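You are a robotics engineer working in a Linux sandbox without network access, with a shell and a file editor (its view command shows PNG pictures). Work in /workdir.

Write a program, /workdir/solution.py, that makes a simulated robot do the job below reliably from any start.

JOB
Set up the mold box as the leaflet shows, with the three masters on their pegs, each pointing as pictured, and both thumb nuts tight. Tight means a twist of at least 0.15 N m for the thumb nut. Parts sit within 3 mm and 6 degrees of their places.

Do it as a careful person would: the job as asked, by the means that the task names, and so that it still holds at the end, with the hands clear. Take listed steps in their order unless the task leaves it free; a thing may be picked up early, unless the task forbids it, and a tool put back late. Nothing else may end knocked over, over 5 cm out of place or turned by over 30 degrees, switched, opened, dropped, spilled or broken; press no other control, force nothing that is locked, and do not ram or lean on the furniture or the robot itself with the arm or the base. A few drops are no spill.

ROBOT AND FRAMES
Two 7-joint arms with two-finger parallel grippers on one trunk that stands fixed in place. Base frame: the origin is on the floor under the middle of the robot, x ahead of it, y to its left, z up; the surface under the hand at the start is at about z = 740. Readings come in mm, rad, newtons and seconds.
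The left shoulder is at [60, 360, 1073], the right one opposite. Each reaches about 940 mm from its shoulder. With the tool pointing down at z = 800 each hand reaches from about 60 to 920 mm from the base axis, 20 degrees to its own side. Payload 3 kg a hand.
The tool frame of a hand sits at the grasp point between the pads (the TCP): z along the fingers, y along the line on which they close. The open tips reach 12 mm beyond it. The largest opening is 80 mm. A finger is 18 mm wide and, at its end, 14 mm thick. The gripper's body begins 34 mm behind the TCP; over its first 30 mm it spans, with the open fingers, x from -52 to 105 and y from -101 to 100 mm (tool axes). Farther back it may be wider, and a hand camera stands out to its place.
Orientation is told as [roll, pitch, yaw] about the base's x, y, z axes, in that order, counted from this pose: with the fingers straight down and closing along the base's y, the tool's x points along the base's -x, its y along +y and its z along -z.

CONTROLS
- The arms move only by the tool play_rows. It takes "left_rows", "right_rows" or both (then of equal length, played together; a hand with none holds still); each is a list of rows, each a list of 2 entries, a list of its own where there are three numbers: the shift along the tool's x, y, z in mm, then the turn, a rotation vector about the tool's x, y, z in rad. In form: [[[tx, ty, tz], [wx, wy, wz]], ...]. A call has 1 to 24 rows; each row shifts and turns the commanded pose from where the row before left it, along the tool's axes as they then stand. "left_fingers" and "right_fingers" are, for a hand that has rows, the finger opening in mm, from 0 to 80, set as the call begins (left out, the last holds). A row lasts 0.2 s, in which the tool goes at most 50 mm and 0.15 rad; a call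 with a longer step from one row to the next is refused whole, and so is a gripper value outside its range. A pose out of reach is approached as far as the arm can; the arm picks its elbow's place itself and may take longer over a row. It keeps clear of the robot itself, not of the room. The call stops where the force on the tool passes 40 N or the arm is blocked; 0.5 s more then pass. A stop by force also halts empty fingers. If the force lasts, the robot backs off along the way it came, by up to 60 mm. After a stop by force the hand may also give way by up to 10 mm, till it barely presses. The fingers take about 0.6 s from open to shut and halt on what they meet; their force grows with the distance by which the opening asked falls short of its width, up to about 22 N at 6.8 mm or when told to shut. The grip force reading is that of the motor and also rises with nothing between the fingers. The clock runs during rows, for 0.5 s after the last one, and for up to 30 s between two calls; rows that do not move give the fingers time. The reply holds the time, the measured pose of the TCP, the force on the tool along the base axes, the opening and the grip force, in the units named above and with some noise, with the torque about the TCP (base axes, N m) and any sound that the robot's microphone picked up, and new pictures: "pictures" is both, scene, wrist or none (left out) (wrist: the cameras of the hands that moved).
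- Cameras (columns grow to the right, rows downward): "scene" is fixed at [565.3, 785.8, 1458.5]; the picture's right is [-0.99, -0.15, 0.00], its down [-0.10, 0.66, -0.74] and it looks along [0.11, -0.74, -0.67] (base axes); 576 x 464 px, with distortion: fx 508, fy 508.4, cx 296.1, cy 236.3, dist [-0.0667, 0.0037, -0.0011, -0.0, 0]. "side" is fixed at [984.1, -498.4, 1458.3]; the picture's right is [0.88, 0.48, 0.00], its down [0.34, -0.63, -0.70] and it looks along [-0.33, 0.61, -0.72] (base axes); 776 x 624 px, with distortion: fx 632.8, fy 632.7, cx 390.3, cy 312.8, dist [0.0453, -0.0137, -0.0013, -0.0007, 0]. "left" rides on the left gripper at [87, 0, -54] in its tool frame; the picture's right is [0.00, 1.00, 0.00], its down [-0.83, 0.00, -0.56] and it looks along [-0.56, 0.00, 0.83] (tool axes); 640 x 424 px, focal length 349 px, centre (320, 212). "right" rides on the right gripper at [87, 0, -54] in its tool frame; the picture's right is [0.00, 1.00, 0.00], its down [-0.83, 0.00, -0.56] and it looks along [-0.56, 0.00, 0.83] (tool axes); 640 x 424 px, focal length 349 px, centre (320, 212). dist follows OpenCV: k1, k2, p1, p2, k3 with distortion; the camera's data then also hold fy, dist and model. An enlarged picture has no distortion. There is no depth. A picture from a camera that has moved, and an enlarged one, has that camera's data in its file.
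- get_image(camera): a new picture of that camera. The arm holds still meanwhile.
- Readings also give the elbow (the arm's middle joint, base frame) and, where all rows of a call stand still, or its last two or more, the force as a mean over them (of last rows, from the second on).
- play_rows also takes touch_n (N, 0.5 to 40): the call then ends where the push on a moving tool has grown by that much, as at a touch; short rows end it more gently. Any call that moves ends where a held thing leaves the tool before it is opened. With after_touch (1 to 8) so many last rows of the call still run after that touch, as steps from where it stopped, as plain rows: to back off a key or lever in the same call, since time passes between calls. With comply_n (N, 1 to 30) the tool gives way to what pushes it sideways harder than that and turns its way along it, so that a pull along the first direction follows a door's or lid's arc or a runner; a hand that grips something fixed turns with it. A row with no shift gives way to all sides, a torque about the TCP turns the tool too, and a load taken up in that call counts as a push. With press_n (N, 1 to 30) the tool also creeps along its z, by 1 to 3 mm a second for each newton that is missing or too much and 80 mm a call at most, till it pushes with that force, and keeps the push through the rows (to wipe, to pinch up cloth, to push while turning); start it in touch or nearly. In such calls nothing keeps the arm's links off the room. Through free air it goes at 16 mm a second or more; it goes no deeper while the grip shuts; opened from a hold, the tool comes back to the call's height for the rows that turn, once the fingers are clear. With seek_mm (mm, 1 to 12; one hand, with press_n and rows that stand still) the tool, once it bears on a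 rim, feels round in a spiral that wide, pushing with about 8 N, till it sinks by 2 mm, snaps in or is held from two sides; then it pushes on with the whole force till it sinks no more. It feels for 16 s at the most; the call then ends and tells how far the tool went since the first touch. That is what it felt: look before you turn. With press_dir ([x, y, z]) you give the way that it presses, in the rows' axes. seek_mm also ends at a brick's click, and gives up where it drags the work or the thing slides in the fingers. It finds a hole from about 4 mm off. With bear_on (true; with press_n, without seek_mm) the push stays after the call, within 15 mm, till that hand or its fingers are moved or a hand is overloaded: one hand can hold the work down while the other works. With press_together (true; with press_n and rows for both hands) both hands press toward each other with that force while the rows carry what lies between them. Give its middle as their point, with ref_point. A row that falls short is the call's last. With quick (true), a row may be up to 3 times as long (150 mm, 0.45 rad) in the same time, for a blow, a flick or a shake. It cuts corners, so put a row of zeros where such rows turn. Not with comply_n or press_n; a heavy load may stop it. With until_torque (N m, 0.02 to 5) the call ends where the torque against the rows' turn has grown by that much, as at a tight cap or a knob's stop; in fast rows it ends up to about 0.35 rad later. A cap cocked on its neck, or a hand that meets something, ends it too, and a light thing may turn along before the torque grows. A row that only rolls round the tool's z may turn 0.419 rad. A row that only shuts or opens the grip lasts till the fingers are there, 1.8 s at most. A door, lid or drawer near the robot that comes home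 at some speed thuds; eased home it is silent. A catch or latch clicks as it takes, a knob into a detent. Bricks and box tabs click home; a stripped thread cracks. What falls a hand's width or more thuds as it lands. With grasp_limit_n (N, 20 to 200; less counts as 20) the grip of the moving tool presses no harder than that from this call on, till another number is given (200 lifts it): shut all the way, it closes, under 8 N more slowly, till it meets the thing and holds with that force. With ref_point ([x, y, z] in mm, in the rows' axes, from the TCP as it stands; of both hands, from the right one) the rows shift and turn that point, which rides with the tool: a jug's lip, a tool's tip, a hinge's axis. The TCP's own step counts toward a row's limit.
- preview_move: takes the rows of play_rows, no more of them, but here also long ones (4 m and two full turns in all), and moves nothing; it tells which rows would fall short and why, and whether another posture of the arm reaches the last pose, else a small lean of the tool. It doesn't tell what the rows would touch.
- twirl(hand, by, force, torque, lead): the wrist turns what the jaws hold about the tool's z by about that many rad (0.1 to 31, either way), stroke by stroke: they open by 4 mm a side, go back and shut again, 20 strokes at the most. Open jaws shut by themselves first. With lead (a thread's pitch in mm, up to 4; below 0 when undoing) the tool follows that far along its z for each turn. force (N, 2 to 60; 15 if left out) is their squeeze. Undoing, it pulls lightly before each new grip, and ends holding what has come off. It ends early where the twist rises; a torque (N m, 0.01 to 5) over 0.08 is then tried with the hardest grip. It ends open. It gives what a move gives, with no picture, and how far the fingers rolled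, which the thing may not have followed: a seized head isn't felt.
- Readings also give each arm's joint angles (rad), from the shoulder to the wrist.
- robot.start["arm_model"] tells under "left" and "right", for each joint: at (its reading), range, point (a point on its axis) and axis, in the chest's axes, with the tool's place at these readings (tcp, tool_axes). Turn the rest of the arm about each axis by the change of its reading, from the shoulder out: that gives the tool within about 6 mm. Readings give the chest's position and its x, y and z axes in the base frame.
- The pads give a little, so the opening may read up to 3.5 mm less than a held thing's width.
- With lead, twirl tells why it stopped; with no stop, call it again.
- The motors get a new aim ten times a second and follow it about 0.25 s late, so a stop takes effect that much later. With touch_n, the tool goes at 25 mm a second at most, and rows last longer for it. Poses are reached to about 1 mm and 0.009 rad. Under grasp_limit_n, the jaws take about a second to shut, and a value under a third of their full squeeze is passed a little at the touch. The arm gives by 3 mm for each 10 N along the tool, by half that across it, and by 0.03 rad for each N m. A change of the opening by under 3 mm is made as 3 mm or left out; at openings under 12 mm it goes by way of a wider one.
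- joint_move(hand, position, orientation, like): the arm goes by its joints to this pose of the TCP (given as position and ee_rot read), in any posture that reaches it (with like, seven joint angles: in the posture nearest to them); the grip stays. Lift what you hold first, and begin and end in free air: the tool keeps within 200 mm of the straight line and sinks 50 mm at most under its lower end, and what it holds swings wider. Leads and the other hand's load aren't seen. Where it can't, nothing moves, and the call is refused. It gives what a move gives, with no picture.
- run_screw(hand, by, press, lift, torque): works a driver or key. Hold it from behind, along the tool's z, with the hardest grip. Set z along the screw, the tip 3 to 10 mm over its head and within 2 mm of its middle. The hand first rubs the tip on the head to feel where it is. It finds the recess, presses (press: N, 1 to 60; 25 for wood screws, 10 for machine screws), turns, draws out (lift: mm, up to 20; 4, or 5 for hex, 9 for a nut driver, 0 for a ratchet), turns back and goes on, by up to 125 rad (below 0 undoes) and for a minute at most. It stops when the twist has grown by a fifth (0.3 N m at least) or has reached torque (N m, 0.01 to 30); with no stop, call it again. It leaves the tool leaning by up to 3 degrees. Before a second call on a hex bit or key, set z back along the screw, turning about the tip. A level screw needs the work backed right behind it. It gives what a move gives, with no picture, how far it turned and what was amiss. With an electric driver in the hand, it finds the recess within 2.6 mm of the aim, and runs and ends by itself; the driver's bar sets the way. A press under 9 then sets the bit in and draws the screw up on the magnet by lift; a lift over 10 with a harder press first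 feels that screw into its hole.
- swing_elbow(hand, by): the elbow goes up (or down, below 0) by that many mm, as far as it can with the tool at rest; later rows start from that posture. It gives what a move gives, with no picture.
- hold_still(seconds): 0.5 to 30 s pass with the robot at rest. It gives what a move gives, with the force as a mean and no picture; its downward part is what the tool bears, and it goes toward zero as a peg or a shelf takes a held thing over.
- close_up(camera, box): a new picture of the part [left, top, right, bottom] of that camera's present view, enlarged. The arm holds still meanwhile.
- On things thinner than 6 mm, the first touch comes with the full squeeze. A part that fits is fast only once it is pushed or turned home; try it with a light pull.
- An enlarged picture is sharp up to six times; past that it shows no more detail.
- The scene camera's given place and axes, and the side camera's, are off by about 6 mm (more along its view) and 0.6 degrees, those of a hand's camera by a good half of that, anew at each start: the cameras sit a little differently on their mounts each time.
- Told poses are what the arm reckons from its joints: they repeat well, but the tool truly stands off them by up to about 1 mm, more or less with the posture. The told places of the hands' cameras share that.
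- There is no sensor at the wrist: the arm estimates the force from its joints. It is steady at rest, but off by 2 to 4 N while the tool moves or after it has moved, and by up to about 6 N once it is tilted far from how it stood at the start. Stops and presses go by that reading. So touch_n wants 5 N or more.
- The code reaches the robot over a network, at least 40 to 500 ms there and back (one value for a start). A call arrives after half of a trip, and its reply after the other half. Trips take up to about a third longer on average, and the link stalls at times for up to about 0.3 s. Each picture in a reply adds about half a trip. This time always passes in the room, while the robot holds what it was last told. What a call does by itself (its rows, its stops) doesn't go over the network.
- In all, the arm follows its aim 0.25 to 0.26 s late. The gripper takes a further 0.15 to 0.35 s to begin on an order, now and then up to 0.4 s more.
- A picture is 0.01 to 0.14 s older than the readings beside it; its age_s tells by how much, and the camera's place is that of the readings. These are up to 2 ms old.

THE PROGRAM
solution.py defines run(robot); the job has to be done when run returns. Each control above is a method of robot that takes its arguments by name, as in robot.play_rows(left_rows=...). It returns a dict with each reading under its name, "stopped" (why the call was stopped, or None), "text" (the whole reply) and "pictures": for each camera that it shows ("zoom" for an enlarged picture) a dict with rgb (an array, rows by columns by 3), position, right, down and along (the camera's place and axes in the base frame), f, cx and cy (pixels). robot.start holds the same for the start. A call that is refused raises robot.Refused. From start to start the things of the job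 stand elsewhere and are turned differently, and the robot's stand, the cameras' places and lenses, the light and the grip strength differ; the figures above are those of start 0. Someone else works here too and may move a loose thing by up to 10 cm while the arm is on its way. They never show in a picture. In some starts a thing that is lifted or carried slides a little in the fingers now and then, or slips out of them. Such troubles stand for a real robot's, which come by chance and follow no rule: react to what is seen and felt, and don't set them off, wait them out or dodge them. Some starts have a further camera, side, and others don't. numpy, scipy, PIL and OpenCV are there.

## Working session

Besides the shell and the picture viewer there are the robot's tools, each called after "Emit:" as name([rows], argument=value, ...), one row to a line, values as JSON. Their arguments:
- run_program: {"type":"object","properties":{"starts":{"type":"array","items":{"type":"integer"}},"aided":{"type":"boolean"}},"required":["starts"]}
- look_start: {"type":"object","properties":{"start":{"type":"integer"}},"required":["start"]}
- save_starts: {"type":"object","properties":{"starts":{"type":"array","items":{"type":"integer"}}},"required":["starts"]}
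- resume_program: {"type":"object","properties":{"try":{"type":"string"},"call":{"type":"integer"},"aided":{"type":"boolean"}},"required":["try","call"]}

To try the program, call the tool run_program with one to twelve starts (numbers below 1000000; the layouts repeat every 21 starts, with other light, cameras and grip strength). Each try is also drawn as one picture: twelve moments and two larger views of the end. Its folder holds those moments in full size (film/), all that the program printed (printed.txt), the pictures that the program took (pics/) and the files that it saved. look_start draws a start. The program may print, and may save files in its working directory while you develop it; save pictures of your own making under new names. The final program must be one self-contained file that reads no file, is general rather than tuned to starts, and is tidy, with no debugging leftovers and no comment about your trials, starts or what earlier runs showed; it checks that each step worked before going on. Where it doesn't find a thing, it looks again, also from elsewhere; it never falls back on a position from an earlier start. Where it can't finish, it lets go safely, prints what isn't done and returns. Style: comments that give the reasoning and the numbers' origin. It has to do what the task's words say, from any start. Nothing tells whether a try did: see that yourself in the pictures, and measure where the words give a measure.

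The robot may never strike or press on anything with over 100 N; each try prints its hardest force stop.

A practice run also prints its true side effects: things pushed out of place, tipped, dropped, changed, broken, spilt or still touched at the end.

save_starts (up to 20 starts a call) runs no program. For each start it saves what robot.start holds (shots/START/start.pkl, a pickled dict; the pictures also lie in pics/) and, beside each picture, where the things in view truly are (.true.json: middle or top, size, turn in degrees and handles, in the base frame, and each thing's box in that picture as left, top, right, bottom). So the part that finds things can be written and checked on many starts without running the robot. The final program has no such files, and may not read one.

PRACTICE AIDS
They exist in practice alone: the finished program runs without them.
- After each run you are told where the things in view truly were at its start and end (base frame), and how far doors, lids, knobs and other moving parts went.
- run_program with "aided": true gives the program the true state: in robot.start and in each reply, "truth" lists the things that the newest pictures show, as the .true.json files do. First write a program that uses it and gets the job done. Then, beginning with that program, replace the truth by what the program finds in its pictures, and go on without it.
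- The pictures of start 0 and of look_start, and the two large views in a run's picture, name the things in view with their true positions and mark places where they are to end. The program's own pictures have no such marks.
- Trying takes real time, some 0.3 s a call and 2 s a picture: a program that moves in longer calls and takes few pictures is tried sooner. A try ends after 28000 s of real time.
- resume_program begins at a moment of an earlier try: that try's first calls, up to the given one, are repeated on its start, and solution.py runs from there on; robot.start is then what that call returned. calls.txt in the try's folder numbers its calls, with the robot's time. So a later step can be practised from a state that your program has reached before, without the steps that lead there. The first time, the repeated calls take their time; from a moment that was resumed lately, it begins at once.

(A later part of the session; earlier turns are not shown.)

```bash
cd /workdir && cat src/80_work.py src/85_job.py
```

```text
# ---------------------------------------------------------------------------
# Moving about and looking
# ---------------------------------------------------------------------------


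def yaw_of(tool):
    return heading(tool[:3, :3] @ DOWN)


def bearing(arm, point):
    return math.atan2(*(point[:2] - arm.shoulder[:2])[::-1])


def load_points(arm):
    return arm.load and apply(arm.load.place, arm.load.kind.points[::3])


def fingers_of(arm):
    return [(Shape(finger_prisms(arm.opening), 30), arm.at)]


class Looker:
    """Moves the hands clear of all that is known, and keeps that knowledge up to date."""

    def __init__(self, robot):
        self.robot, self.scene = robot, None
        self.arms = [Arm(robot, "left"), Arm(robot, "right")]

    def other(self, arm):
        return self.arms[arm is self.arms[0]]

    def relief(self, without=None):
        return Relief(self.scene.things(without) if self.scene else [])

    def check(self, arm, stop):
        """Raises Trouble if a move was stopped or the fingers have shut on nothing."""
        if arm.load and arm.opening < 2:
            self.lose(arm)
        if stop:
            raise Trouble(f"the {arm.name} arm stopped: {stop}")

    def lose(self, arm):
        load, arm.load = arm.load, None
        self.scene.last_seen[load.kind] = apply(arm.at, load.middle) * (1, 1, 0) + (0, 0, BASE_TOP)
        raise Trouble(f"the {load.kind.name} slipped out of the fingers")

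    def travel(self, arm, goal, fingers=None):
        """Goes straight to the goal if there is room, else up, across and down."""
        relief, ends = self.relief(), [arm.aim, goal]
        while True:
            way = np.array(ends[:1] + arm.path(*ends, 7))
            room = relief.headroom(way, max(arm.opening, fingers or 0), 10, load_points(arm)).min()
            level = min(end[2, 3] for end in ends) + 10
            if room > 12 or level > 1100:
                break
            ends = [raised(end, max(0, level - end[2, 3])) for end in ends]
        poses, last = [], arm.aim
        for end, step in zip(ends + [goal], (20, 20 if arm.load else 45, 20)):
            if apart(last, end) > (0, 1e-3):
                poses += arm.path(last, end, step) + [end]  # the pause keeps the corner sharp
                last = end
        self.check(arm, arm.play(poses, fingers))

    def use(self, arm):
        """Takes the other hand out of this one's way."""
        self.park(self.other(arm))

    def park(self, arm):
        home = pose((380, 400 * arm.side, 1070), tool_axes(0))
        if apart(arm.at, home)[0] > 20:
            self.travel(arm, home)

    def look_at(self, arm, point, yaw, distance, fingers=None):
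        """A picture with the point in its middle."""
        self.use(arm)
        tool = viewpoint(arm, self.relief(), point, yaw, distance, load=load_points(arm))
        if tool is None:
            raise Trouble(f"the {arm.name} arm has no view of {np.round(point)}")
        self.travel(arm, tool, fingers)
        return arm.picture()

    def overview(self, arm, shift=0):
        """Four pictures from 340 mm up, which cover this arm's half of the table."""
        self.use(arm)
        views = []
        for x, y, lean in ((520, 330, 0.15), (680, 330, 0), (680, 100, 0), (520, 100, 0.15)):
            self.travel(arm, pose((x - shift, arm.side * (y + 2 * shift), 1080), tool_axes(0, lean)))
            views.append(arm.picture())
        return views

    def survey(self):
        """Finds the base, calibrates the cameras on it, and finds all the rest."""
        views = []
        for arm in self.arms:
            own = self.overview(arm)
            arm.table = commonest_colour(own)
            for view in own:
                view.table = arm.table
            views += own
        base = find_base(views)
        close = [self.look_at(arm, base[:3, 3], bearing(arm, base[:3, 3]) + off, 250)
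                 for arm in self.arms[::-1] for off in (-0.9, 0.9)]
        base = calibrate(self.arms, views + close, base)
        log("base", fmt(base), versus(BASE, base, close[-1]), [fmt(a.mount, a.told_mount) for a in self.arms])  #DBG
        self.scene = Scene(views, base)
        self.scene.update(views, FAMILIES[:4])
        log("loose", [p.kind.name[:7] for p in self.scene.loose])  #DBG

    def read_leaflet(self):
        """The masters' seats, from a close view of the leaflet's drawing."""
        drawing = self.scene.leaflet @ DRAWING
        point, facing = drawing[:3, 3], math.atan2(-drawing[1, 2], -drawing[0, 2])
        arms = sorted(self.arms, key=lambda arm: np.linalg.norm(point - arm.shoulder))
        for arm, off, distance in ((arms[0], 0, 260), (arms[1], 0, 300), (arms[0], 0.4, 200), (arms[0], -0.4, 200)):
            try:
                self.look_at(arm, point, facing + off, distance)
                return read_drawing(arm.close_up(point, 60), self.scene.leaflet)
            except Trouble as trouble:
                print(trouble)
        raise Trouble("the leaflet can't be read")

    def track_base(self, arm, view):
        """Refits the base in this view. Its height is left a little free, as the arm's
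        own reckoning is off by up to a millimetre in a way that changes with its posture."""
        scene = self.scene
        flat = pose((*scene.base[:2, 3], BASE_TOP), about_z(heading(scene.base)))
        others = scene.things()[1:] + ([(arm.load.kind, view.tool @ arm.load.place)] if arm.load else [])
        result = fit(BASE, scene.base, [view], stiffness((4, 4, 1), (0.2, 0.2, 2)), (5, 2, 1, 0.6), others, flat)
        log("  base", view.number, "%.2f/%d" % (result.support, result.count), fmt(result.place, scene.base), versus(BASE, result.place, view))  #DBG
        note("base", view, place=result.place)  #DBG
        if result.support < 0.6 or result.count < 25:
            scene.base_lost = True
            raise Trouble("the base is not where it was")
        scene.base = result.place

    def find_base_again(self, arm):
        """Finds a base that has been moved; it is taken to have turned by less than a quarter."""
        old = self.scene.base
        views = [self.look_at(arm, old[:3, 3], bearing(arm, old[:3, 3]) + off, 380) for off in (-0.9, 0, 0.9)]
        new = find_base(views)
        self.scene.base = min((new, new @ HALF_TURN), key=lambda place: apart(place, old)[1])
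        log("  base again", fmt(self.scene.base, old))  #DBG
        for view in views:
            self.track_base(arm, view)
        self.scene.base_lost = False

    def track_load(self, arm, view, fresh=False):
        """Refits the held part in this view.

        One camera hardly tells nearer from higher. But a part just gripped is still at its
        old height, and later it can only slide down and swing between the pads.
        """
        load, others = arm.load, self.scene.things()
        # A frame at the TCP with y along the closing line and z as nearly down as can be.
        plumb = pose(axes=turn((0, math.atan2(-view.tool[2, 0], -view.tool[2, 2]), 0)))

        def refit(start, mm, degrees, reaches):
            prior = carried_over(stiffness(mm, degrees), inverse(plumb) @ start)
            return fit(load.kind, view.tool @ start, [view], prior, reaches, others)

        if fresh:
            result = refit(load.place, (1.2, 0.7, 0.4), (2, 2, 5), (2.5, 1.2, 0.7))
        else:
            result = refit(load.place, (0.2, 0.3, 1), (0.7, 1.5, 0.7), (2, 1, 0.7))
        if result.score < 0.9:
            if fresh:
                slips = [pose((x, 0, 0), about_z(a * DEG)) for x in (0, -4, 4) for a in (0, -14, 14)]
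            else:
                slips = [pose((0, 0, z), turn((0, a * DEG, 0))) for z in (0, 3, 7) for a in range(-40, 41, 8)]
            wider = max((refit(plumb @ slip @ inverse(plumb) @ load.place, (1.5, 0.7, 2), (3, 5, 5), (4, 2, 1, 0.7))
                         for slip in slips), key=lambda result: result.score)
            log("  wider %.2f -> %.2f" % (result.score, wider.score))  #DBG
            result = wider if wider.score > result.score + 0.12 else result
        place = inverse(view.tool) @ result.place
        log("  load", view.number, "%.2f %.2f/%d" % (result.support, result.detail, result.count), fmt(place, load.place), "w", arm.opening, versus(load.kind, result.place, view))  #DBG
        note("load", view, kind=load.kind.name, place=result.place)  #DBG
        if result.support < 0.55:
            raise Trouble(f"the {load.kind.name} isn't in the fingers as it should be")
        load.place = place

    def locate(self, part, views):
        """Refits a loose part in close views."""
        kind = part.kind
        result = identify([kind], part.middle, views, self.scene.things(part), part.place)[1]
        log("  locate", kind.name, [v.number for v in views], "%.2f %.2f/%d" % (result.support, result.detail, result.count), fmt(result.place), versus(kind, result.place, views[-1]))  #DBG
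        for v in views: note("locate", v, kind=kind.name, place=result.place)  #DBG
        if result.support < 0.65:
            self.scene.forget(part)
            raise Trouble(f"the {kind.name} is not where it was")
        # The star's socket is taken to be where it was before.
        part.place = min((result.place @ t for t in kind.looks[:max(1, len(kind.looks) // 2)]),
                         key=lambda place: apart(place, part.place)[1])

    def search(self, kind):
        """Looks for a missing part: round where it was last seen, then over the whole table."""
        family = [kinds for kinds in FAMILIES if kind in kinds]
        point = self.scene.last_seen.pop(kind, None)
        if point is not None:
            arm = min(self.arms, key=lambda arm: np.linalg.norm(point - arm.shoulder))
            self.scene.update([self.look_at(arm, point, bearing(arm, point) + off, 330, 80)
                               for off in (-0.9, 0, 0.9)], family)
        for shift in (0, 40):
            if not self.scene.lying(kind):
                self.scene.update([view for arm in self.arms for view in self.overview(arm, shift)], family)
        if not self.scene.lying(kind):
            raise Trouble(f"no {kind.name} can be found")


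# ---------------------------------------------------------------------------
# Taking, passing and setting down parts
# ---------------------------------------------------------------------------

REGRIP = 8.0  # the cost of a grip that has to be changed before the part can be seated


class Handler(Looker):
    """Gets a part into a hand in a grip with which that hand can seat it."""

    def seat_costs(self, arm, relief, kind, seat, grips=None, widths=None):
        if grips is None:
            grips, widths = kind.grips, kind.widths
        return seating_cost(arm, relief, kind, grips, widths, [self.scene.base @ seat @ t for t in kind.alike])

    def choose(self, parts, seat, current=None):
        """The best grasp of one of the parts, with what it will cost to seat it from there."""
        kind, found = parts[0].kind, []
        reliefs = [self.relief(part) for part in parts]
        # Of the grips that need changing, those from the part's top or underside are easiest to pass on.
        changed = REGRIP + 2 * (kind not in WALLS) * (1 - np.abs(kind.grips[:, 2, 2]))
        later = [np.minimum(changed, self.seat_costs(arm, reliefs[0], kind, seat)[0]) for arm in self.arms]
        for skews in (askew(kind)[:1], askew(kind)[1:]):
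            if min((grasp.cost for grasp in found), default=np.inf) > 4:
                found += [grasp for part, relief in zip(parts, reliefs) for arm, costs in zip(self.arms, later)
                          for grasp in grasps(arm, relief, part, skews, costs)]
        if not found:
            self.scene.forget(parts[0])
            raise Trouble(f"the {kind.name} can't be gripped where it lies")
        found = sorted(found, key=lambda grasp: grasp.cost)[:60]
        if current is None:
            return found[0]
        return min(found, key=lambda g: g.cost + 2 * (g.arm is not current.arm) + apart(g.tool, current.tool)[1])

    def take(self, parts, seat):
        """Looks at one of the parts from two sides, grips and lifts it. Returns the arm."""
        grasp, views = self.choose(parts, seat), []
        for _ in range(4):
            arm, part = grasp.arm, grasp.part
            log(" grasp", part.kind.name, arm.name, "cost %.1f" % grasp.cost, "grip", fmt(grasp.grip @ pose(axes=DOWN)), "open %.0f" % grasp.opening)  #DBG
            if not views or views[-1].hand != arm.name:
                aside = 0.9 if arm.posture(grasp.tool)[1] < np.mean(arm.twist_range) else -0.9
                views = [self.look_at(arm, part.middle, yaw_of(grasp.tool) + aside, 200, 80)]
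            self.travel(arm, raised(grasp.tool, 65))
            views.append(arm.picture())
            self.locate(part, views[-3:])
            planned, grasp = grasp, self.choose([part], seat, grasp)
            if grasp.arm is arm and np.all(np.less(apart(grasp.tool, planned.tool), (20, 0.4))):
                self.grip(grasp)
                return arm
        raise Trouble(f"no steady plan to grip the {parts[0].kind.name}")

    def grip(self, grasp):
        arm, part, kind = grasp.arm, grasp.part, grasp.part.kind
        # The fingers come in along their own plane, as nearly from above as that is.
        closing = grasp.tool[:3, 1]
        near = shifted(grasp.tool, 18 * unit((0, 0, 1) - closing[2] * closing))
        self.check(arm, arm.move(raised(near, 45), fingers=grasp.opening) or arm.move(near, step=15))
        arm.creep(grasp.tool, touch_n=9)
        log("  at grasp", fmt(arm.at, grasp.tool))  #DBG
        self.scene.forget(part)
        try:
            if apart(arm.at, grasp.tool)[0] > 3.5:
                raise Trouble(f"the fingers met something on their way to the {kind.name}")
            self.shut(arm, kind, grasp.tool @ inverse(grasp.grip), grasp.width)
        except Trouble:
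            self.let_go(arm, grasp.opening)
            raise
        rise = 62 if in_slot(part) else 25
        self.check(arm, arm.move(raised(arm.aim, 8), step=4) or arm.move(raised(arm.aim, rise - 8), step=12))

    def shut(self, arm, kind, place, width):
        """Closes the fingers on the part at this pose, and checks its width and its look."""
        arm.set_fingers(0)
        # The pads give: the opening reads up to 3.5 mm less than the width.
        if arm.opening < 2 or not -5 < arm.opening - width < 4:
            raise Trouble(f"the fingers missed the {kind.name}")
        # They draw the part to the middle, but leave it where it is along them.
        place = inverse(arm.at) @ place
        x, y, z = apply(place, kind.points).T
        y = y[(np.abs(x) < 10) & (z > -7) & (z < 14)]
        place[1, 3] -= (y.min() + y.max()) / 2 if len(y) else 0
        arm.load = Part(kind, place)
        self.track_load(arm, arm.picture(), fresh=True)

    def let_go(self, arm, opening):
        """Opens the fingers and draws the hand up out of the way."""
        arm.load = None
        arm.set_fingers(opening)
        self.check(arm, arm.move(raised(arm.aim, 15), step=5) or arm.move(raised(arm.aim, 45), step=20))

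    def find_socket(self, arm):
        """Shows the star's underside to the other hand's camera: only one of its five
        points lies square to the socket."""
        other, load = self.other(arm), arm.load
        point = np.array([560, 30 * arm.side, 940])
        camera = pose(axes=tool_axes(arm.side * math.pi / 2, -60 * DEG)) @ CAMERA_NOMINAL
        looker = shifted(camera, point - 260 * camera[:3, 2] - camera[:3, 3]) @ inverse(CAMERA_NOMINAL)
        for slope in (25, 10):
            facing = np.array([0, -arm.side * math.cos(slope * DEG), -math.sin(slope * DEG)])
            tools = np.array([pose(point, swing((0, 0, -1), facing) @ about_z(spin)) @ inverse(load.place)
                              for spin in np.arange(0, 360, 15) * DEG])
            self.travel(arm, tools[np.argmin(reach_cost(arm, tools) + 5 * tools[:, 2, 2])])
            self.travel(other, looker)
            view, fingers = other.close_up(point, 35), fingers_of(arm)
            result = fit(STAR, arm.at @ load.place, [view], stiffness(3, 3), (5, 2.5, 1.2, 0.7), fingers)
            scores = [marking_strength(STAR, result.place @ t, [view], fingers) or 0 for t in STAR.looks[:5]]
            log("  socket", view.number, "%.2f" % result.support, fmt(result.place, arm.at @ load.place), np.round(scores, 2))  #DBG
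            note("socket", view, kind="star", place=result.place @ STAR.looks[np.argmax(scores)])  #DBG
            self.park(other)
            if result.support > 0.5 and sorted(scores)[-2] < 0.85 * max(scores) - 0.02:
                load.place = load.place @ STAR.looks[np.argmax(scores)]
                return
        raise Trouble("the star's socket can't be made out")

    def free_spots(self, relief, radius):
        """Bare places on the table, well back from its edge; those handy for both arms come first."""
        spots = at_height(np.mgrid[self.scene.table_edge + 70:800:20, -450:500:20].reshape(2, -1).T, TABLE_Z)
        spots = spots[relief.under(spots, round(radius) + 28) == TABLE_Z]
        distances = np.linalg.norm(spots - (self.scene.base[:3, 3] + (620, -50, TABLE_Z)) / 2, axis=1)
        order = np.argsort(distances)[:60]
        return spots[order], distances[order] / 100

    def put_aside(self, arm, seat, reserved=()):
        """Sets the part down on a free spot, turned so that it can be gripped for its seat.
        Returns whether this grip allows that."""
        kind, grip, relief = arm.load.kind, inverse(arm.load.place), self.relief()
        spots, costs = self.free_spots(Relief(self.scene.things() + list(reserved)), kind.radius)
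        if kind in WALLS or not len(spots):
            return False  # a wall would fall over
        yaws, foot = np.arange(0, 360, 20) * DEG, kind.corners[:, 2].min()
        places = np.array([pose(spot - (0, 0, foot), about_z(yaw)) for spot in spots for yaw in yaws])
        again = np.full(len(places), 2 * REGRIP)
        for second in self.arms:
            later = kind.costs + self.seat_costs(second, relief, kind, seat)[0]
            for k in np.argsort(later)[:12]:
                again = np.minimum(again, later[k] + reach_cost(second, places @ kind.grips[k]))
        costs, options = np.repeat(costs, len(yaws)) + again, []
        # A part tipped by up to 30 degrees falls flat when it is let go.
        for tip in (0, -15, 15, -30, 30):
            tipped = pose(axes=turn(tip * DEG * grip[:3, 1]))
            tipped[2, 3] = foot - apply(tipped, kind.corners)[:, 2].min()
            tools = places @ tipped @ grip
            now, openings = pose_cost(arm, relief, raised(tools, 1.5), np.full(len(tools), arm.opening), (14,))
            k = np.argmin(costs + now)
            options.append((costs[k] + now[k] + abs(tip) / 8, tools[k], openings[k], places[k]))
        cost, tool, opening, place = min(options, key=lambda option: option[0])
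        log(" aside", kind.name, "cost %.1f" % cost, fmt(place))  #DBG
        if np.isfinite(cost):
            self.set_down(arm, tool, opening, 15)
            self.scene.loose.append(Part(kind, place))
        return np.isfinite(cost)

    def set_down(self, arm, tool, opening, doubt):
        """Lowers the hand by touch from `doubt` mm over this pose, and lets go."""
        self.travel(arm, raised(tool, doubt))
        stop = arm.creep(raised(tool, -3), touch_n=6)
        self.check(arm, stop if apart(arm.at, tool)[0] > doubt + 3 else None)
        self.let_go(arm, opening)

    def put_back(self, arm):
        """Lays down a part however it is held, to be looked for afresh."""
        kind = arm.load.kind
        spots = self.free_spots(self.relief(), kind.radius)[0]
        tools = np.array([pose(spot + (0, 0, 15), tool_axes(bearing(arm, spot))) for spot in spots])
        costs = pose_cost(arm, self.relief(), tools, np.full(len(tools), arm.opening), (20,))[0]
        if not np.isfinite(costs).any():
            raise Trouble(f"there is no room to lay the {kind.name} down")
        tool = tools[np.argmax(np.isfinite(costs))]
        self.set_down(arm, tool, arm.opening + 20, 20 + 2 * kind.radius)
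        self.scene.last_seen[kind] = tool[:3, 3]

    def hand_over(self, giver, seat):
        """Passes the part to the other hand, which turns it over or stands it up. Returns that arm."""
        taker, kind, relief = self.other(giver), giver.load.kind, self.relief()
        grip = inverse(giver.load.place)
        # The taker seats it, or else holds it from its top so that it can be set down or passed back.
        costs = np.minimum(self.seat_costs(taker, relief, kind, seat)[0],
                           np.where(kind.grips[:, 2, 2] < -0.7, REGRIP, np.inf)) + kind.costs
        final = self.seat_costs(giver, relief, kind, seat)[0] + kind.costs
        options = []
        for cost, k in shared_grips(kind, grip, giver.opening + 1, costs, 12):
            if kind in WALLS and cost > REGRIP:
                cost += min(shared_grips(kind, kind.grips[k], kind.widths[k], final, 1), default=[20])[0]
            extra, place = meeting(giver, taker, relief, kind, (grip, kind.grips[k]))
            options.append((cost + extra, k, place))
        cost, k, place = min(options, key=lambda option: option[0], default=(np.inf, None, None))
        if not np.isfinite(cost):
            raise Trouble(f"the {kind.name} can't be passed from this grip")
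        log(" hand over", kind.name, "cost %.1f" % cost, fmt(kind.grips[k] @ pose(axes=DOWN)), (place @ grip)[:3, 2].round(2), (place @ kind.grips[k])[:3, 2].round(2))  #DBG
        self.travel(giver, place @ grip)
        self.track_load(giver, giver.picture())
        place = giver.at @ giver.load.place
        try:
            self.travel(taker, place @ kind.grips[k] @ pose((0, 0, -130)), kind.widths[k] + 14)
            self.check(taker, taker.move(place @ kind.grips[k] @ pose((0, 0, -40)), step=15))
            # The two arms' reckonings differ by a millimetre or two.
            view = taker.picture()
            result = fit(kind, place, [view], stiffness(1.5, 1), (3, 1.5, 0.8), fingers_of(giver))
            log("  offered", view.number, "%.2f" % result.support, fmt(result.place, place))  #DBG
            note("offer", view, kind=kind.name, place=result.place)  #DBG
            place = result.place if result.support > 0.6 else place
            self.check(taker, taker.creep(place @ kind.grips[k], touch_n=10))
            taker.set_fingers(0)
            log("  taken", taker.opening, kind.widths[k], fmt(taker.at, place @ kind.grips[k]), taker.force)  #DBG
            if taker.opening < 2 or not -5 < taker.opening - kind.widths[k] < 4:
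                raise Trouble(f"the {taker.name} hand missed the {kind.name}")
        except Trouble:
            self.withdraw(taker, kind.widths[k] + 14)
            raise
        self.withdraw(giver, giver.opening + 13)
        self.shut(taker, kind, place, kind.widths[k])
        return taker

    def withdraw(self, arm, opening):
        """Opens the fingers, backs straight out and leaves the middle to the other hand."""
        arm.load = None
        arm.set_fingers(opening)
        arm.move(arm.aim @ pose((0, 0, -30)), step=6)
        arm.move(arm.aim @ pose((0, 0, -100)), step=20)
        self.park(arm)
```

```bash
cd /workdir && cat src/88_job.py
```

```text
# ---------------------------------------------------------------------------
# The job
# ---------------------------------------------------------------------------

# How far above its seat a part first meets what guides it.
ENTRY = {SHORT_WALL: GROOVE_DEPTH, LONG_WALL: WALL_HEIGHT, BAR: STUD_HEIGHT - WALL_TOP,
         NUT: STUD_HEIGHT - BAR_TOP, **{kind: PEG_HEIGHT for kind in MASTERS}}
QUARTER_TURN = pose(axes=about_z(math.pi / 2))
# After the masters, the leaflet has these in pairs: each seat and its opposite.
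PAIRS = ((SHORT_WALL, pose((SHORT_WALL_X, 0, -GROOVE_DEPTH)) @ QUARTER_TURN),
         (LONG_WALL, pose((0, LONG_WALL_Y, -GROOVE_DEPTH))),
         (BAR, pose((STUD_X, 0, WALL_TOP)) @ QUARTER_TURN),
         (NUT, pose((STUD_X, 0, BAR_TOP))))
TWIST = 0.3  # N m: twice what is asked, as the wrist's reading is only good to about 0.1


class Job(Handler):
    def reach_to_spare(self, bases):
        """For poses of the base, the least stretch (mm) left over at any seat, for an upright
        hand. Walls come from the rack, which the left arm serves; either arm does the rest."""
        spare = []
        for kind, seat in PAIRS:
            for target in (seat, HALF_TURN @ seat):
                offsets, height = ((-20, 20), 46) if kind in WALLS else ((0,), 14)
                tools = [bases @ target @ pose((x, 0, height), DOWN) for x in offsets]
                spare.append(np.max([arm.posture(tool)[0] for tool in tools
                                     for arm in self.arms[:1 if kind in WALLS else 2]], 0))
        return np.min(spare, 0)

    def plan_drag(self):
        """The shortest pull on a stud that brings all seats within reach, or that comes nearest to it."""
        scene, options = self.scene, []
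        fixed, loose = Relief(scene.things()[1:4]), self.relief()
        rim = at_height(along_outline(BASE.prisms[0].outline, 8)[0], 0)
        for stud in (-STUD_X, STUD_X):
            # The stud's top has to stay clear of the palm, 33 mm behind the TCP.
            point = apply(scene.base, (stud, 0, STUD_HEIGHT - 24))
            for arm in self.arms:
                tools = np.array([pose(point, tool_axes(bearing(arm, point) + yaw * DEG, lean * DEG))
                                  for yaw in (0, -20, 20) for lean in range(0, -37, -6)])
                costs = reach_cost(arm, tools) + 10 * (1 + tools[:, 2, 2]) + np.repeat([0, 0.3, 0.3], 7)
                costs[Relief(scene.things()[1:]).headroom(tools, 30, 6) < 8] = np.inf
                for angle in np.arange(90, 271, 10) * DEG if np.isfinite(costs.min()) else ():
                    way = about_z(angle)[:, 0]
                    bases = dragged(scene.base, stud, way, 160)
                    rims = rim @ bases[:, :3, :3].transpose(0, 2, 1) + bases[:, None, :3, 3]
                    free = np.cumprod((fixed.under(rims, 3).max(1) == TABLE_Z)
                                      & (rims[..., 0].min(1) > scene.table_edge + 30))
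                    moved, turned = np.transpose([apart(base, scene.base) for base in bases])
                    score = (5 * np.maximum(0, 26 - self.reach_to_spare(bases)) + moved + 80 * turned
                             + 3 * costs.min() + np.where(free, 0, np.inf))
                    k = np.argmin(score)
                    options.append((score[k], arm, tools[np.argmin(costs)], 4 * (k + 1) * way, bases[:k + 1]))
        best = min(options, key=lambda option: option[0], default=[np.inf])
        if not np.isfinite(best[0]):
            raise Trouble("the base can't be drawn within reach")
        return best[1:]

    def draw_base_near(self):
        """A nut can only be turned by an upright hand, so a base that stands too far off is
        pulled closer by a stud, once the parts in its way have been moved."""
        scene = self.scene
        arm, tool, pull, bases = self.plan_drag()
        swept = [(BASE, base) for base in bases[::-4]]
        log(" drag", arm.name, fmt(tool @ pose(axes=DOWN)), pull.round(), fmt(bases[-1], scene.base), self.reach_to_spare(np.array([scene.base, bases[-1]])))  #DBG
        for part in list(scene.loose):
            if Relief(swept).under(apply(part.place, part.kind.points), 10).max() > TABLE_Z and not in_slot(part):
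                holder = self.take([part], np.eye(4))
                if not self.put_aside(holder, np.eye(4), swept):
                    raise Trouble(f"the {part.kind.name} can't be put out of the base's way")
        self.use(arm)
        self.travel(arm, raised(tool, 55), 30)
        before = scene.base
        self.track_base(arm, arm.picture())
        self.check(arm, arm.move(scene.base @ inverse(before) @ tool, touch_n=10))
        arm.set_fingers(0)
        log("  stud", arm.opening)  #DBG
        start = arm.at
        if 2 < arm.opening < 8:
            # It slides at about 5 N; 20 N would mean that it has met something.
            arm.move(shifted(arm.aim, pull), touch_n=20)
        self.let_go(arm, 30)
        scene.base = bases[min(len(bases) - 1, int(np.linalg.norm((arm.at - start)[:2, 3]) / 4))]
        self.find_base_again(arm)

    def steps(self, drawn):
        """The leaflet's order. The star comes first of the masters, as its grip may need the
        most room; of a pair, the farther comes first."""
        steps = [(kind, drawn[kind]) for kind in (STAR, HEART, DROP)]
        for kind, seat in PAIRS:
            steps += sorted([(kind, seat), (kind, HALF_TURN @ seat)],
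                            key=lambda step: -(self.scene.base @ step[1])[0, 3])
        return steps

    def plan_seating(self, arm, seat):
        """The pose on the base in which this grip can seat the part and the opening to let go, or None."""
        kind = arm.load.kind
        costs, which, openings = self.seat_costs(arm, self.relief(), kind, seat, inverse(arm.load.place)[None],
                                                 np.array([arm.opening + 0.7]))
        return (seat @ kind.alike[which[0]], openings[0]) if np.isfinite(costs[0]) else None

    def insert(self, arm, seat, opening):
        """Lines the part up over its seat by sight, then lowers it by touch."""
        load, kind, scene = arm.load, arm.load.kind, self.scene

        def tool(height):
            return raised(scene.base @ seat @ inverse(load.place), height)

        self.travel(arm, tool(ENTRY[kind] + 22))
        for height in (10, 3):
            view = arm.picture()
            self.track_load(arm, view)
            self.track_base(arm, view)
            if not self.plan_seating(arm, seat):
                return False
            self.check(arm, arm.creep(tool(ENTRY[kind] + height)))
        log("  hover", fmt(arm.at @ load.place, raised(scene.base @ seat, ENTRY[kind] + 3)))  #DBG
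        arm.creep(tool(-3), touch_n=7)
        log("  down", fmt(arm.at @ load.place, scene.base @ seat), arm.force)  #DBG
        if kind is not NUT and arm.at[2, 3] > tool(1.5)[2, 3]:
            arm.press(12, seek_mm=4)
            log("  sought", fmt(arm.at @ load.place, scene.base @ seat), arm.force)  #DBG
        self.check(arm, None)
        # On a nut's thread, 7 mm are left; any other part that stands 3 mm proud is not in.
        if arm.at[2, 3] > tool(10.5 if kind is NUT else 3.5)[2, 3]:
            self.check(arm, arm.move(tool(ENTRY[kind] + 22), step=6))
            raise Trouble(f"the {kind.name} doesn't go in")
        tight = kind is not NUT or self.tighten(arm)
        self.let_go(arm, opening)
        self.confirm(arm, kind, seat)
        return tight

    def tighten(self, arm):
        """Runs the nut down its 1 mm thread, a minute at a time, till it takes the twist."""
        arm.load = None
        for _ in range(8):
            arm.read(self.robot.twirl(hand=arm.name, by=31, force=20, torque=TWIST, lead=1.0))
            arm.aim = arm.at.copy()
            log("  twirl", fmt(arm.at), arm.opening, arm.torque, said(arm.reply))  #DBG
            if arm.reply["stopped"]:
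                return "torque asked" in arm.reply["stopped"]
        return False

    def confirm(self, arm, kind, seat):
        """Checks in a picture that the part sits in its seat; if not, it counts as loose again."""
        scene, view = self.scene, arm.picture()
        others = scene.things()
        scene.seated.append((kind, seat))
        self.track_base(arm, view)
        result = fit(kind, scene.base @ seat, [view], stiffness(1, 2), (3, 1.5, 0.8), others)
        log("  confirm", kind.name, view.number, "%.2f %.2f/%d" % (result.support, result.detail, result.count), fmt(result.place, scene.base @ seat), versus(kind, scene.base @ seat, view))  #DBG
        note("confirm", view, kind=kind.name, place=result.place)  #DBG
        distance, angle = apart(result.place, scene.base @ seat)
        if result.support < 0.55 or distance > 2.5 or angle > 6 * DEG:
            scene.seated.pop()
            scene.loose.append(Part(kind, result.place))
            raise Trouble(f"the {kind.name} is not in its seat")

    def fit_part(self, kind, seat):
        """Fetches a part of this kind and changes the grip on it till it can be seated."""
        arm = next((arm for arm in self.arms if arm.load), None)
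        if self.scene.base_lost:
            self.find_base_again(arm or self.arms[0])
        for _ in range(6):
            if arm is None:
                if not self.scene.lying(kind):
                    self.search(kind)
                arm = self.take(self.scene.lying(kind), seat)
            if kind is STAR and arm.load.place[2, 2] < -0.5:
                self.find_socket(arm)
            plan = self.plan_seating(arm, seat)
            if plan and self.insert(arm, *plan):
                return
            arm = None if self.put_aside(arm, seat) else self.hand_over(arm, seat)
        raise Trouble(f"no grip was found that seats the {kind.name}")

    def persist(self, action, *arguments):
        """Tries again after trouble; from the second time on, a held part is first laid down."""
        for attempt in range(7):
            try:
                for arm in self.arms:
                    if arm.load and attempt > 1 and attempt % 2 == 0:
                        self.put_back(arm)
                return action(*arguments)
            except Trouble as trouble:
                log("TROUBLE", trouble)  #DBG
                print(f"Trying again: {trouble}")
                last = trouble
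        raise last

    def work(self):
        self.survey()
        drawn = self.read_leaflet()
        log("drawn", {k.name: fmt(s) for k, s in drawn.items()})  #DBG
        for _ in range(3):
            if self.reach_to_spare(self.scene.base) < 14:
                self.persist(self.draw_base_near)
        for kind, seat in self.steps(drawn):
            log("STEP", kind.name, fmt(seat))  #DBG
            self.persist(self.fit_part, kind, seat)
        for arm in self.arms:
            self.park(arm)


def run(robot):
    job = Job(robot)
    try:
        job.work()
        log("DONE")  #DBG
    except Trouble as trouble:
        log("GAVE UP", trouble)  #DBG
        print("Not done:", trouble)
    except Exception: log("CRASH", traceback.format_exc())  #DBG
    score(robot)  #DBG
```

```bash
cd /workdir && cat src/30_shape.py src/40_parts.py
```

```text
# ---------------------------------------------------------------------------
# Shapes: unions of prisms, with points along their edges to match to pictures
# ---------------------------------------------------------------------------


def rectangle(x0, x1, y0, y1):
    return np.array([[x0, y0], [x1, y0], [x1, y1], [x0, y1]], float)


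def arc(radius, centre=(0, 0), start=0, end=360, count=32):
    angles = np.linspace(start, end, count, endpoint=end - start < 360) * DEG
    return radius * np.c_[np.cos(angles), np.sin(angles)] + centre


def along_outline(outline, gap):
    """Points about `gap` apart along a closed outline, and its direction there."""
    sides = np.roll(outline, -1, 0) - outline
    ends = np.cumsum(np.linalg.norm(sides, axis=1))
    count = max(4, round(ends[-1] / gap))
    run = (np.arange(count) + 0.5) * ends[-1] / count
    k = np.searchsorted(ends, run)
    ways = unit(sides)[k]
    return outline[k] + sides[k] - ways * (ends[k] - run)[:, None], ways


def at_height(points, z):
    return np.c_[points, np.full(len(points), float(z))]


class Prism:
    """A counter-clockwise outline drawn out from z0 to z1 in a frame of its own."""

    def __init__(self, outline, z0, z1, frame=None):
        self.outline, self.z0, self.z1 = np.asarray(outline, float), z0, z1
        self.frame = np.eye(4) if frame is None else frame
        self.corners = apply(self.frame, np.r_[at_height(self.outline, z0),
                                               at_height(self.outline, z1)])

    def blocks(self, points, eye):
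        """Which points are inside the prism or hidden by it from the eye."""
        back = inverse(self.frame)
        a, b = apply(back, points), apply(back, eye)
        rise = b[2] - a[:, 2]
        rise[np.abs(rise) < 1e-6] = 1e-6
        t = np.clip([(self.z0 - a[:, 2]) / rise, (self.z1 - a[:, 2]) / rise], 0, 1)
        p, q = (a[:, :2] + k[:, None] * (b[:2] - a[:, :2]) for k in (t.min(0), t.max(0)))
        near = ((t[0] != t[1]) & np.all(np.maximum(p, q) > self.outline.min(0), 1)
                & np.all(np.minimum(p, q) < self.outline.max(0), 1))
        # Count the sides that the ray crosses, within the prism's height and beyond it.
        way = (q - p)[near][:, None] + (1e-7, 2e-7)
        to_side = self.outline - p[near][:, None]
        sides = np.roll(self.outline, -1, 0) - self.outline
        slant = way[..., 0] * sides[:, 1] - way[..., 1] * sides[:, 0] + 1e-18
        on_ray = (to_side[..., 0] * sides[:, 1] - to_side[..., 1] * sides[:, 0]) / slant
        on_side = (to_side[..., 0] * way[..., 1] - to_side[..., 1] * way[..., 0]) / slant
        crossed = (on_side >= 0) & (on_side < 1) & (on_ray > 0)
        near[near] = np.any(crossed & (on_ray < 1), 1) | (crossed.sum(1) % 2 == 1)
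        return near

    def edges(self, gap):
        """Rows of: point, direction, the two faces' normals, and 1 if the edge is sharp."""
        points, ways = along_outline(self.outline, gap)
        ways = at_height(ways, 0)
        outward, one = np.cross(ways, (0, 0, 1)), np.ones(len(points))
        rows = [np.c_[at_height(points, z), ways, outward, np.outer(one, (0, 0, up)), one]
                for z, up in ((self.z0, -1), (self.z1, 1))]
        after = at_height(unit(np.roll(self.outline, -1, 0) - self.outline), 0)
        before = np.roll(after, 1, 0)
        convex = np.cross(before, after)[:, 2] > 0
        count = max(1, round((self.z1 - self.z0) / gap))
        for z in self.z0 + (np.arange(count) + 0.5) * (self.z1 - self.z0) / count:
            rows.append(np.c_[at_height(self.outline, z), np.tile((0, 0, 1), (len(after), 1)),
                              np.cross(before, (0, 0, 1)), np.cross(after, (0, 0, 1)),
                              np.sum(before * after, 1) < 0.8][convex])
        rows = np.concatenate(rows)
        rows[:, :3] = apply(self.frame, rows[:, :3])
        for k in (3, 6, 9):
            rows[:, k:k + 3] = rows[:, k:k + 3] @ self.frame[:3, :3].T
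        return rows


def marking(outline, z, gap, up=1):
    """Edge rows for an outline on a face: a groove's rim, a hole, print."""
    points, ways = along_outline(np.asarray(outline, float), gap)
    normal = np.tile((0, 0, up), (len(points), 1))
    return np.c_[at_height(points, z), at_height(ways, 0), normal, normal, np.ones(len(points))]


class Shape:
    def __init__(self, prisms, gap, colour=None, markings=(), edged=None):
        self.prisms, self.colour = prisms, colour
        self.edges = np.concatenate([p.edges(gap) for p in prisms[:edged]] + list(markings))
        self.corners = np.concatenate([p.corners for p in prisms])

    def hides(self, place, points, eye):
        back = inverse(place)
        points, eye = apply(back, points), apply(back, eye)
        return np.any([p.blocks(points, eye) for p in self.prisms], 0)

    def seen_edges(self, place, view, others=()):
        """Visible edge points: where, along, across (outward on the silhouette), kind.

        The kind is 1 on the silhouette, 0 on a crease, -1 on a marking.
        """
        eye, axes = view.camera[:3, 3], place[:3, :3]
        points = apply(place, self.edges[:, :3])
        ways, first, second = (self.edges[:, k:k + 3] @ axes.T for k in (3, 6, 9))
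        sight = unit(eye - points)
        a, b = np.sum(first * sight, 1), np.sum(second * sight, 1)
        rim = (a > 0) != (b > 0)
        across = np.cross(sight, ways)
        pixels, depth = view.project(points)
        # An edge seen end on, or a crease at a face seen edge on, can't be placed.
        keep = ((rim | ((np.minimum(a, b) > 0.1) & (self.edges[:, 12] > 0)))
                & (np.linalg.norm(across, axis=1) > 0.25) & view.shows(pixels, 3) & (depth > 20))
        flat = np.sum(first * second, 1) > 0.9999
        kind = np.where(rim, 1, np.where(flat, -1, 0))[keep]
        points, ways, outward = points[keep], ways[keep], unit(first + second)[keep]
        across = unit(across[keep])
        across *= np.where(np.sum(across * outward, 1) < 0, -1, 1)[:, None]
        hidden = self.hides(place, points + 0.05 * outward, eye)
        for shape, where in others:
            hidden |= shape.hides(where, points + 0.3 * outward, eye)
        return points[~hidden], ways[~hidden], across[~hidden], kind[~hidden]


# ---------------------------------------------------------------------------
# The things of the job. All sizes are measured in rectified hand-camera pictures.
# ---------------------------------------------------------------------------

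# The base's frame lies in the middle of its top face: x along its length, FRONT at -y.
BASE_TOP = TABLE_Z + 16
PEG_PITCH, PEG_HEIGHT = 34.0, 6.3
STUD_X, STUD_HEIGHT = 75.0, 63.0
SHORT_WALL_X, LONG_WALL_Y, GROOVE_DEPTH = 56.0, 36.0, 8.0
WALL_HEIGHT, WALL_THICKNESS = 48.0, 5.0
WALL_TOP = WALL_HEIGHT - GROOVE_DEPTH
BAR_TOP = WALL_TOP + 9.5
TRIANGLE = np.array([(-42, -49), (-36, -60.5), (-30, -49)])
# A prism drawn in x and z: its outline's y becomes z, its height runs along -y.
UPRIGHT = pose(axes=turn((math.pi / 2, 0, 0)))


def mirrored(half):
    """A closed outline from its right half, given from the bottom up."""
    half = np.asarray(half, float)
    return np.r_[half, (half * (-1, 1))[::-1][half[::-1, 0] > 0]]


def block(x0, x1, y0, y1, z0, z1):
    return Prism(rectangle(min(x0, x1), max(x0, x1), min(y0, y1), max(y0, y1)), z0, z1)


def base_shape():
    x, y, w = SHORT_WALL_X, LONG_WALL_Y, 2.9  # half a groove's width at its rim
    quarter = np.array([(x + w, y - w), (90.6, y - w), (90.6, y + w), (x + w, y + w),
                        (x + w, 55.6), (x - w, 55.6), (x - w, y + w)])
    rims = [rectangle(w - x, x - w, w - y, y - w), mirrored(np.r_[(quarter * (1, -1))[::-1], quarter])]
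    pegs = [k * PEG_PITCH for k in (-1, 0, 1)]
    prisms = [block(-102, 102, -68, 68, -16, 0)]
    prisms += [Prism(arc(3.0, (u, 0), count=16), 0, STUD_HEIGHT - 1) for u in (-STUD_X, STUD_X)]
    prisms += [block(u - 2.9, u + 2.9, -2.9, 2.9, 0, PEG_HEIGHT - 1.2) for u in pegs]
    marks = [marking(rim, 0, 3) for rim in rims] + [marking(TRIANGLE, 0, 1.5)]
    marks += [marking(rectangle(u - 2, u + 2, -2, 2), PEG_HEIGHT, 2) for u in pegs]
    return Shape(prisms, 3, None, marks, edged=1)


BASE = base_shape()
# The rack's and the board's frames lie on the table under their middles.
RACK = Shape([block(-105, 105, -105, 105, 0, 14)], 4, "wood")
RACK_SLOTS = (-81, -27, 27, 81)  # short, long, short, long wall; they stand 5 mm up
BOARD = Shape([block(-105, 105, -90, 90, 0, 8)]
              + [block(20, 100, v - 3.8, v + 3.8, 8, 16) for v in (-25, 25)]
              + [Prism(arc(2.5, (-15, v), count=12), 8, 16) for v in (-35, 35)], 4, "wood", edged=1)
# The leaflet's frame lies under the middle of its foot, x to the reader's right. The
# A3 sheet leans back 30 degrees; its drawing "from above" is at 0.451 of full size.
SHEET = pose((0, 0, 5), turn((60 * DEG, 0, 0)))
DRAWING, DRAWING_SCALE = SHEET @ pose((150.5, 64, 0)), 0.451


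def leaflet_shape():
    edge = marking(rectangle(-102, 102, -68, 68) * DRAWING_SCALE, 0, 1.5)
    edge[:, :3] = apply(DRAWING, edge[:, :3])
    for k in (3, 6, 9):
        edge[:, k:k + 3] = edge[:, k:k + 3] @ SHEET[:3, :3].T
    return Shape([Prism(rectangle(-210, 210, 0, 297), -0.5, 0, SHEET)], 6, None, [edge])


LEAFLET = leaflet_shape()
HALF_TURN = pose(axes=about_z(math.pi))


def jaws(closing, approach, centre, depths, cost=0.0, far_side=0.0):
    """Ways to hold a part, as (tool pose in the part's frame, cost).

    The pads close along `closing` at `centre`, with the TCP one of the `depths` short
    of it (the first is the firmest). The hand may lean about the closing line, and may
    have its camera on either side; towards the part's middle that costs `far_side`.
    """
    ways = []
    for sign in (1, -1):
        y, z = sign * np.array(closing, float), np.array(approach, float)
        for lean in range(-90, 90, 6):
            axes = np.c_[np.cross(y, z), y, z] @ turn((0, lean * DEG, 0))
            extra = abs(lean) / 24 + far_side * (axes[0, 0] * centre[0] < 0)
            ways += [(pose(centre - depth * axes[:, 2], axes), cost + extra + 0.6 * k)
                     for k, depth in enumerate(depths)]
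    return ways


def flank_jaws(degrees, centre, depths, cost=0.0, far_side=0.0):
    """Holds by the sides, from the part's top or, if it lies on that, from its underside.
    Those are only shallow, which leaves room for the hand that takes it over."""
    closing = (math.cos(degrees * DEG), math.sin(degrees * DEG), 0)
    return (jaws(closing, (0, 0, -1), centre, depths, cost, far_side)
            + jaws(closing, (0, 0, 1), centre, depths[-1:], cost))


class Kind(Shape):
    """A sort of loose part. Its frame lies in its underside, on its hole's axis.

    `alike` are the turns that leave it the same for the job, `looks` those that
    only its socket tells apart.
    """

    def __init__(self, name, colour, prisms, ways, gap=1.5, markings=(), alike=(), looks=()):
        super().__init__(prisms, gap, colour, markings)
        self.name, self.alike, self.looks = name, [np.eye(4), *alike], [np.eye(4), *looks]
        self.middle = (self.corners.min(0) + self.corners.max(0)) / 2
        self.radius = np.linalg.norm(self.corners - self.middle, axis=1).max()
        self.points = np.r_[self.edges[:, :3], self.corners].astype(np.float32)
        grips, costs = (np.array(column) for column in zip(*ways))
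        # The pads (18 mm wide, from 6 mm behind the TCP to 11 beyond) meet the part here.
        x, y, z = np.moveaxis((self.points - grips[:, None, :3, 3]) @ grips[:, :3, :3], -1, 0)
        between = (np.abs(x) < 9) & (z > -6) & (z < 11)
        low, high = np.where(between, y, 99).min(1), np.where(between, y, -99).max(1)
        grips[:, :3, 3] += grips[:, :3, 1] * ((low + high) / 2)[:, None]
        self.grips, self.widths, self.costs = (a[high > low] for a in (grips, high - low, costs))


def master(name, colour, outline, holds, depths=(8, 10.5, 13.5), fold=1):
    """A master is 16 mm high, points along its +y and has a square socket underneath."""
    ways = [way for degrees, y, cost in holds for way in flank_jaws(degrees, (0, y, 8), depths, cost)]
    turns = [pose(axes=about_z(2 * math.pi * k / fold)) for k in range(fold)]
    return Kind(name, colour, [Prism(outline, 0, 16)], ways, 1.5,
                [marking(rectangle(-3.22, 3.22, -3.22, 3.22), 0, 0.8, -1)],
                looks=turns[1:] + [t @ pose((0, 0, 16), turn((0, math.pi, 0))) for t in turns])


def heart_outline():
    """The classic heart curve, 28 mm wide; the socket is 3.1 mm nearer the tip than its origin."""
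    t = np.linspace(0, 2 * math.pi, 40, endpoint=False)
    y = 13 * np.cos(t) - 5 * np.cos(2 * t) - 2 * np.cos(3 * t) - np.cos(4 * t)
    return np.c_[14 * np.sin(t) ** 3, -0.875 * y - 3.1]


def wall(name, colour, length, slot_x, slots_up):
    """Slots go half way through and are chamfered where they open."""
    slot = np.array([(2.85 + 2, 0), (2.85, 2.5), (2.85, 24)])
    half = np.r_[slot * (-1, 1) + (slot_x, 0), slot[::-1] + (slot_x, 0),
                 [(length / 2, 0), (length / 2, WALL_HEIGHT)]]
    if slots_up:
        half = (half * (1, -1) + (0, WALL_HEIGHT))[::-1]
    prism = Prism(mirrored(half), -WALL_THICKNESS / 2, WALL_THICKNESS / 2, UPRIGHT)
    ways = []
    for side in (-1, 1):
        # Held 20 mm off its middle, a wall lets the finger's root pass the stud beside it,
        # and the camera sees its near end.
        for x in (20,) if slots_up else (20, 35):
            ways += flank_jaws(90, (side * x, 0, 24), (22, 25), far_side=1.5)
        # A wall that lies flat can only be taken across its height.
        for face in (-1, 1):
            for x in (0, length / 2 - 30, length / 2 - 9):
                ways += jaws((0, 0, 1), (0, face, 0), (side * x, 0, 24), (6, 10.5))
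    return Kind(name, colour, [prism], ways, 2.5, alike=[HALF_TURN])


def bar():
    """Its z = 0 is the underside of its body; the feet reach 4.5 mm lower."""
    prism = Prism(mirrored([(39.5, 0), (42, -4.5), (52, -4.5), (52, 9.5)]), -10, 10, UPRIGHT)
    ways = []
    for x in (-28, -14, 0, 14, 28):
        ways += flank_jaws(90, (x, 0, 4.75), (6.5, 9, 12), abs(x) / 28)
        ways += [way for face in (-1, 1) for way in jaws((0, 0, 1), (0, face, 0), (x, 0, 4.75), (9,))]
    return Kind("clamp bar", "black", [prism], ways, 2,
                [marking(arc(3.6), 9.5, 1), marking(arc(3.6), 0, 1, -1)], alike=[HALF_TURN])


# The masters' holds: closing direction, where along their y, and a cost for the less steady.
HEART = master("heart", "red", heart_outline(), [(90, 0, 0), (0, -6.5, 0.3), (45, -4, 0.6), (135, -4, 0.6)])
STAR = master("star", "yellow", arc(1, start=90, end=450, count=10) * np.tile([[14.5], [8.7]], (5, 1)),
              [(90 + 72 * k, 0, 0) for k in range(5)], (11.5, 13.5), fold=5)
DROP = master("drop", "blue", np.r_[arc(11.4, (0, -2.35), 146.2, 393.8, 24), [(0, 18.15)]],
              [(0, -2.35, 0.2), (34, -2.35, 0), (146, -2.35, 0), (90, 0, 0.8)])
MASTERS = (HEART, STAR, DROP)
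SHORT_WALL = wall("short wall", "white", 110, LONG_WALL_Y, True)
LONG_WALL = wall("long wall", "teal", 180, SHORT_WALL_X, False)
WALLS = (SHORT_WALL, LONG_WALL)
BAR = bar()
NUT = Kind("thumb nut", "yellow", [Prism(arc(12.5), 5, 14), Prism(arc(7, count=20), 0, 5)],
           [way for a in range(0, 180, 15) for way in flank_jaws(a, (0, 0, 9.5), (6, 8.5, 11))],
           1.5, [marking(arc(4.1), 14, 1), marking(arc(4.1), 0, 1, -1)],
           alike=[pose(axes=about_z(a * DEG)) for a in range(30, 360, 30)])


def finger_prisms(opening):
    """The fingers as the hand's own camera has them in its way (tool frame)."""
    half = opening / 2
    profile = np.array([(0, 12), (0, -6.5), (7, -6.5), (11, -22), (11, -36), (27, -36),
                        (27, -20), (14.5, -6), (14.5, 12)]) + (half, 0)
    across = pose(axes=np.array([[0, 1, 0], [0, 0, 1], [1, 0, 0.0]]).T)
    return [Prism(profile, -9.3, 9.3, across), Prism((profile * (-1, 1))[::-1], -9.3, 9.3, across)]


def fingers_in(view):
    if view.opening is None:
        return []
    if "fingers" not in view.cache:
        view.cache["fingers"] = [(Shape(finger_prisms(view.opening), 30), view.tool)]
    return view.cache["fingers"]


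def pad_lines(opening):
    """The black pads' sharpest lines: the seam to the white finger, the tip, the back edge.

    Returns them as a shape, and for each of its points the way into the black.
    """
    rows, inward, facing = [], [], np.tile((0.85, 0, -0.53), 2)
    for side in (-1, 1):
        for a, b, way in (((8.8, 9.42, -4.5), (8.8, 9.42, 7.5), (0, -side, 0)),
                          ((8.8, 2, 9.25), (8.8, 8, 9.25), (0, 0, -1)),
                          ((-8.8, 2, -5.7), (-8.8, 6, -5.7), (0, 0, 1))):
            points = (np.linspace(a, b, 8) + (0, opening / 2, 0)) * (1, side, 1)
            rows += [np.r_[p, unit(points[1] - points[0]), facing, 1] for p in points]
            inward += [way] * 8
    return Shape([block(0, 1, 0, 1, -200, -199)], 9, None, [np.array(rows)], edged=0), np.array(inward)
```

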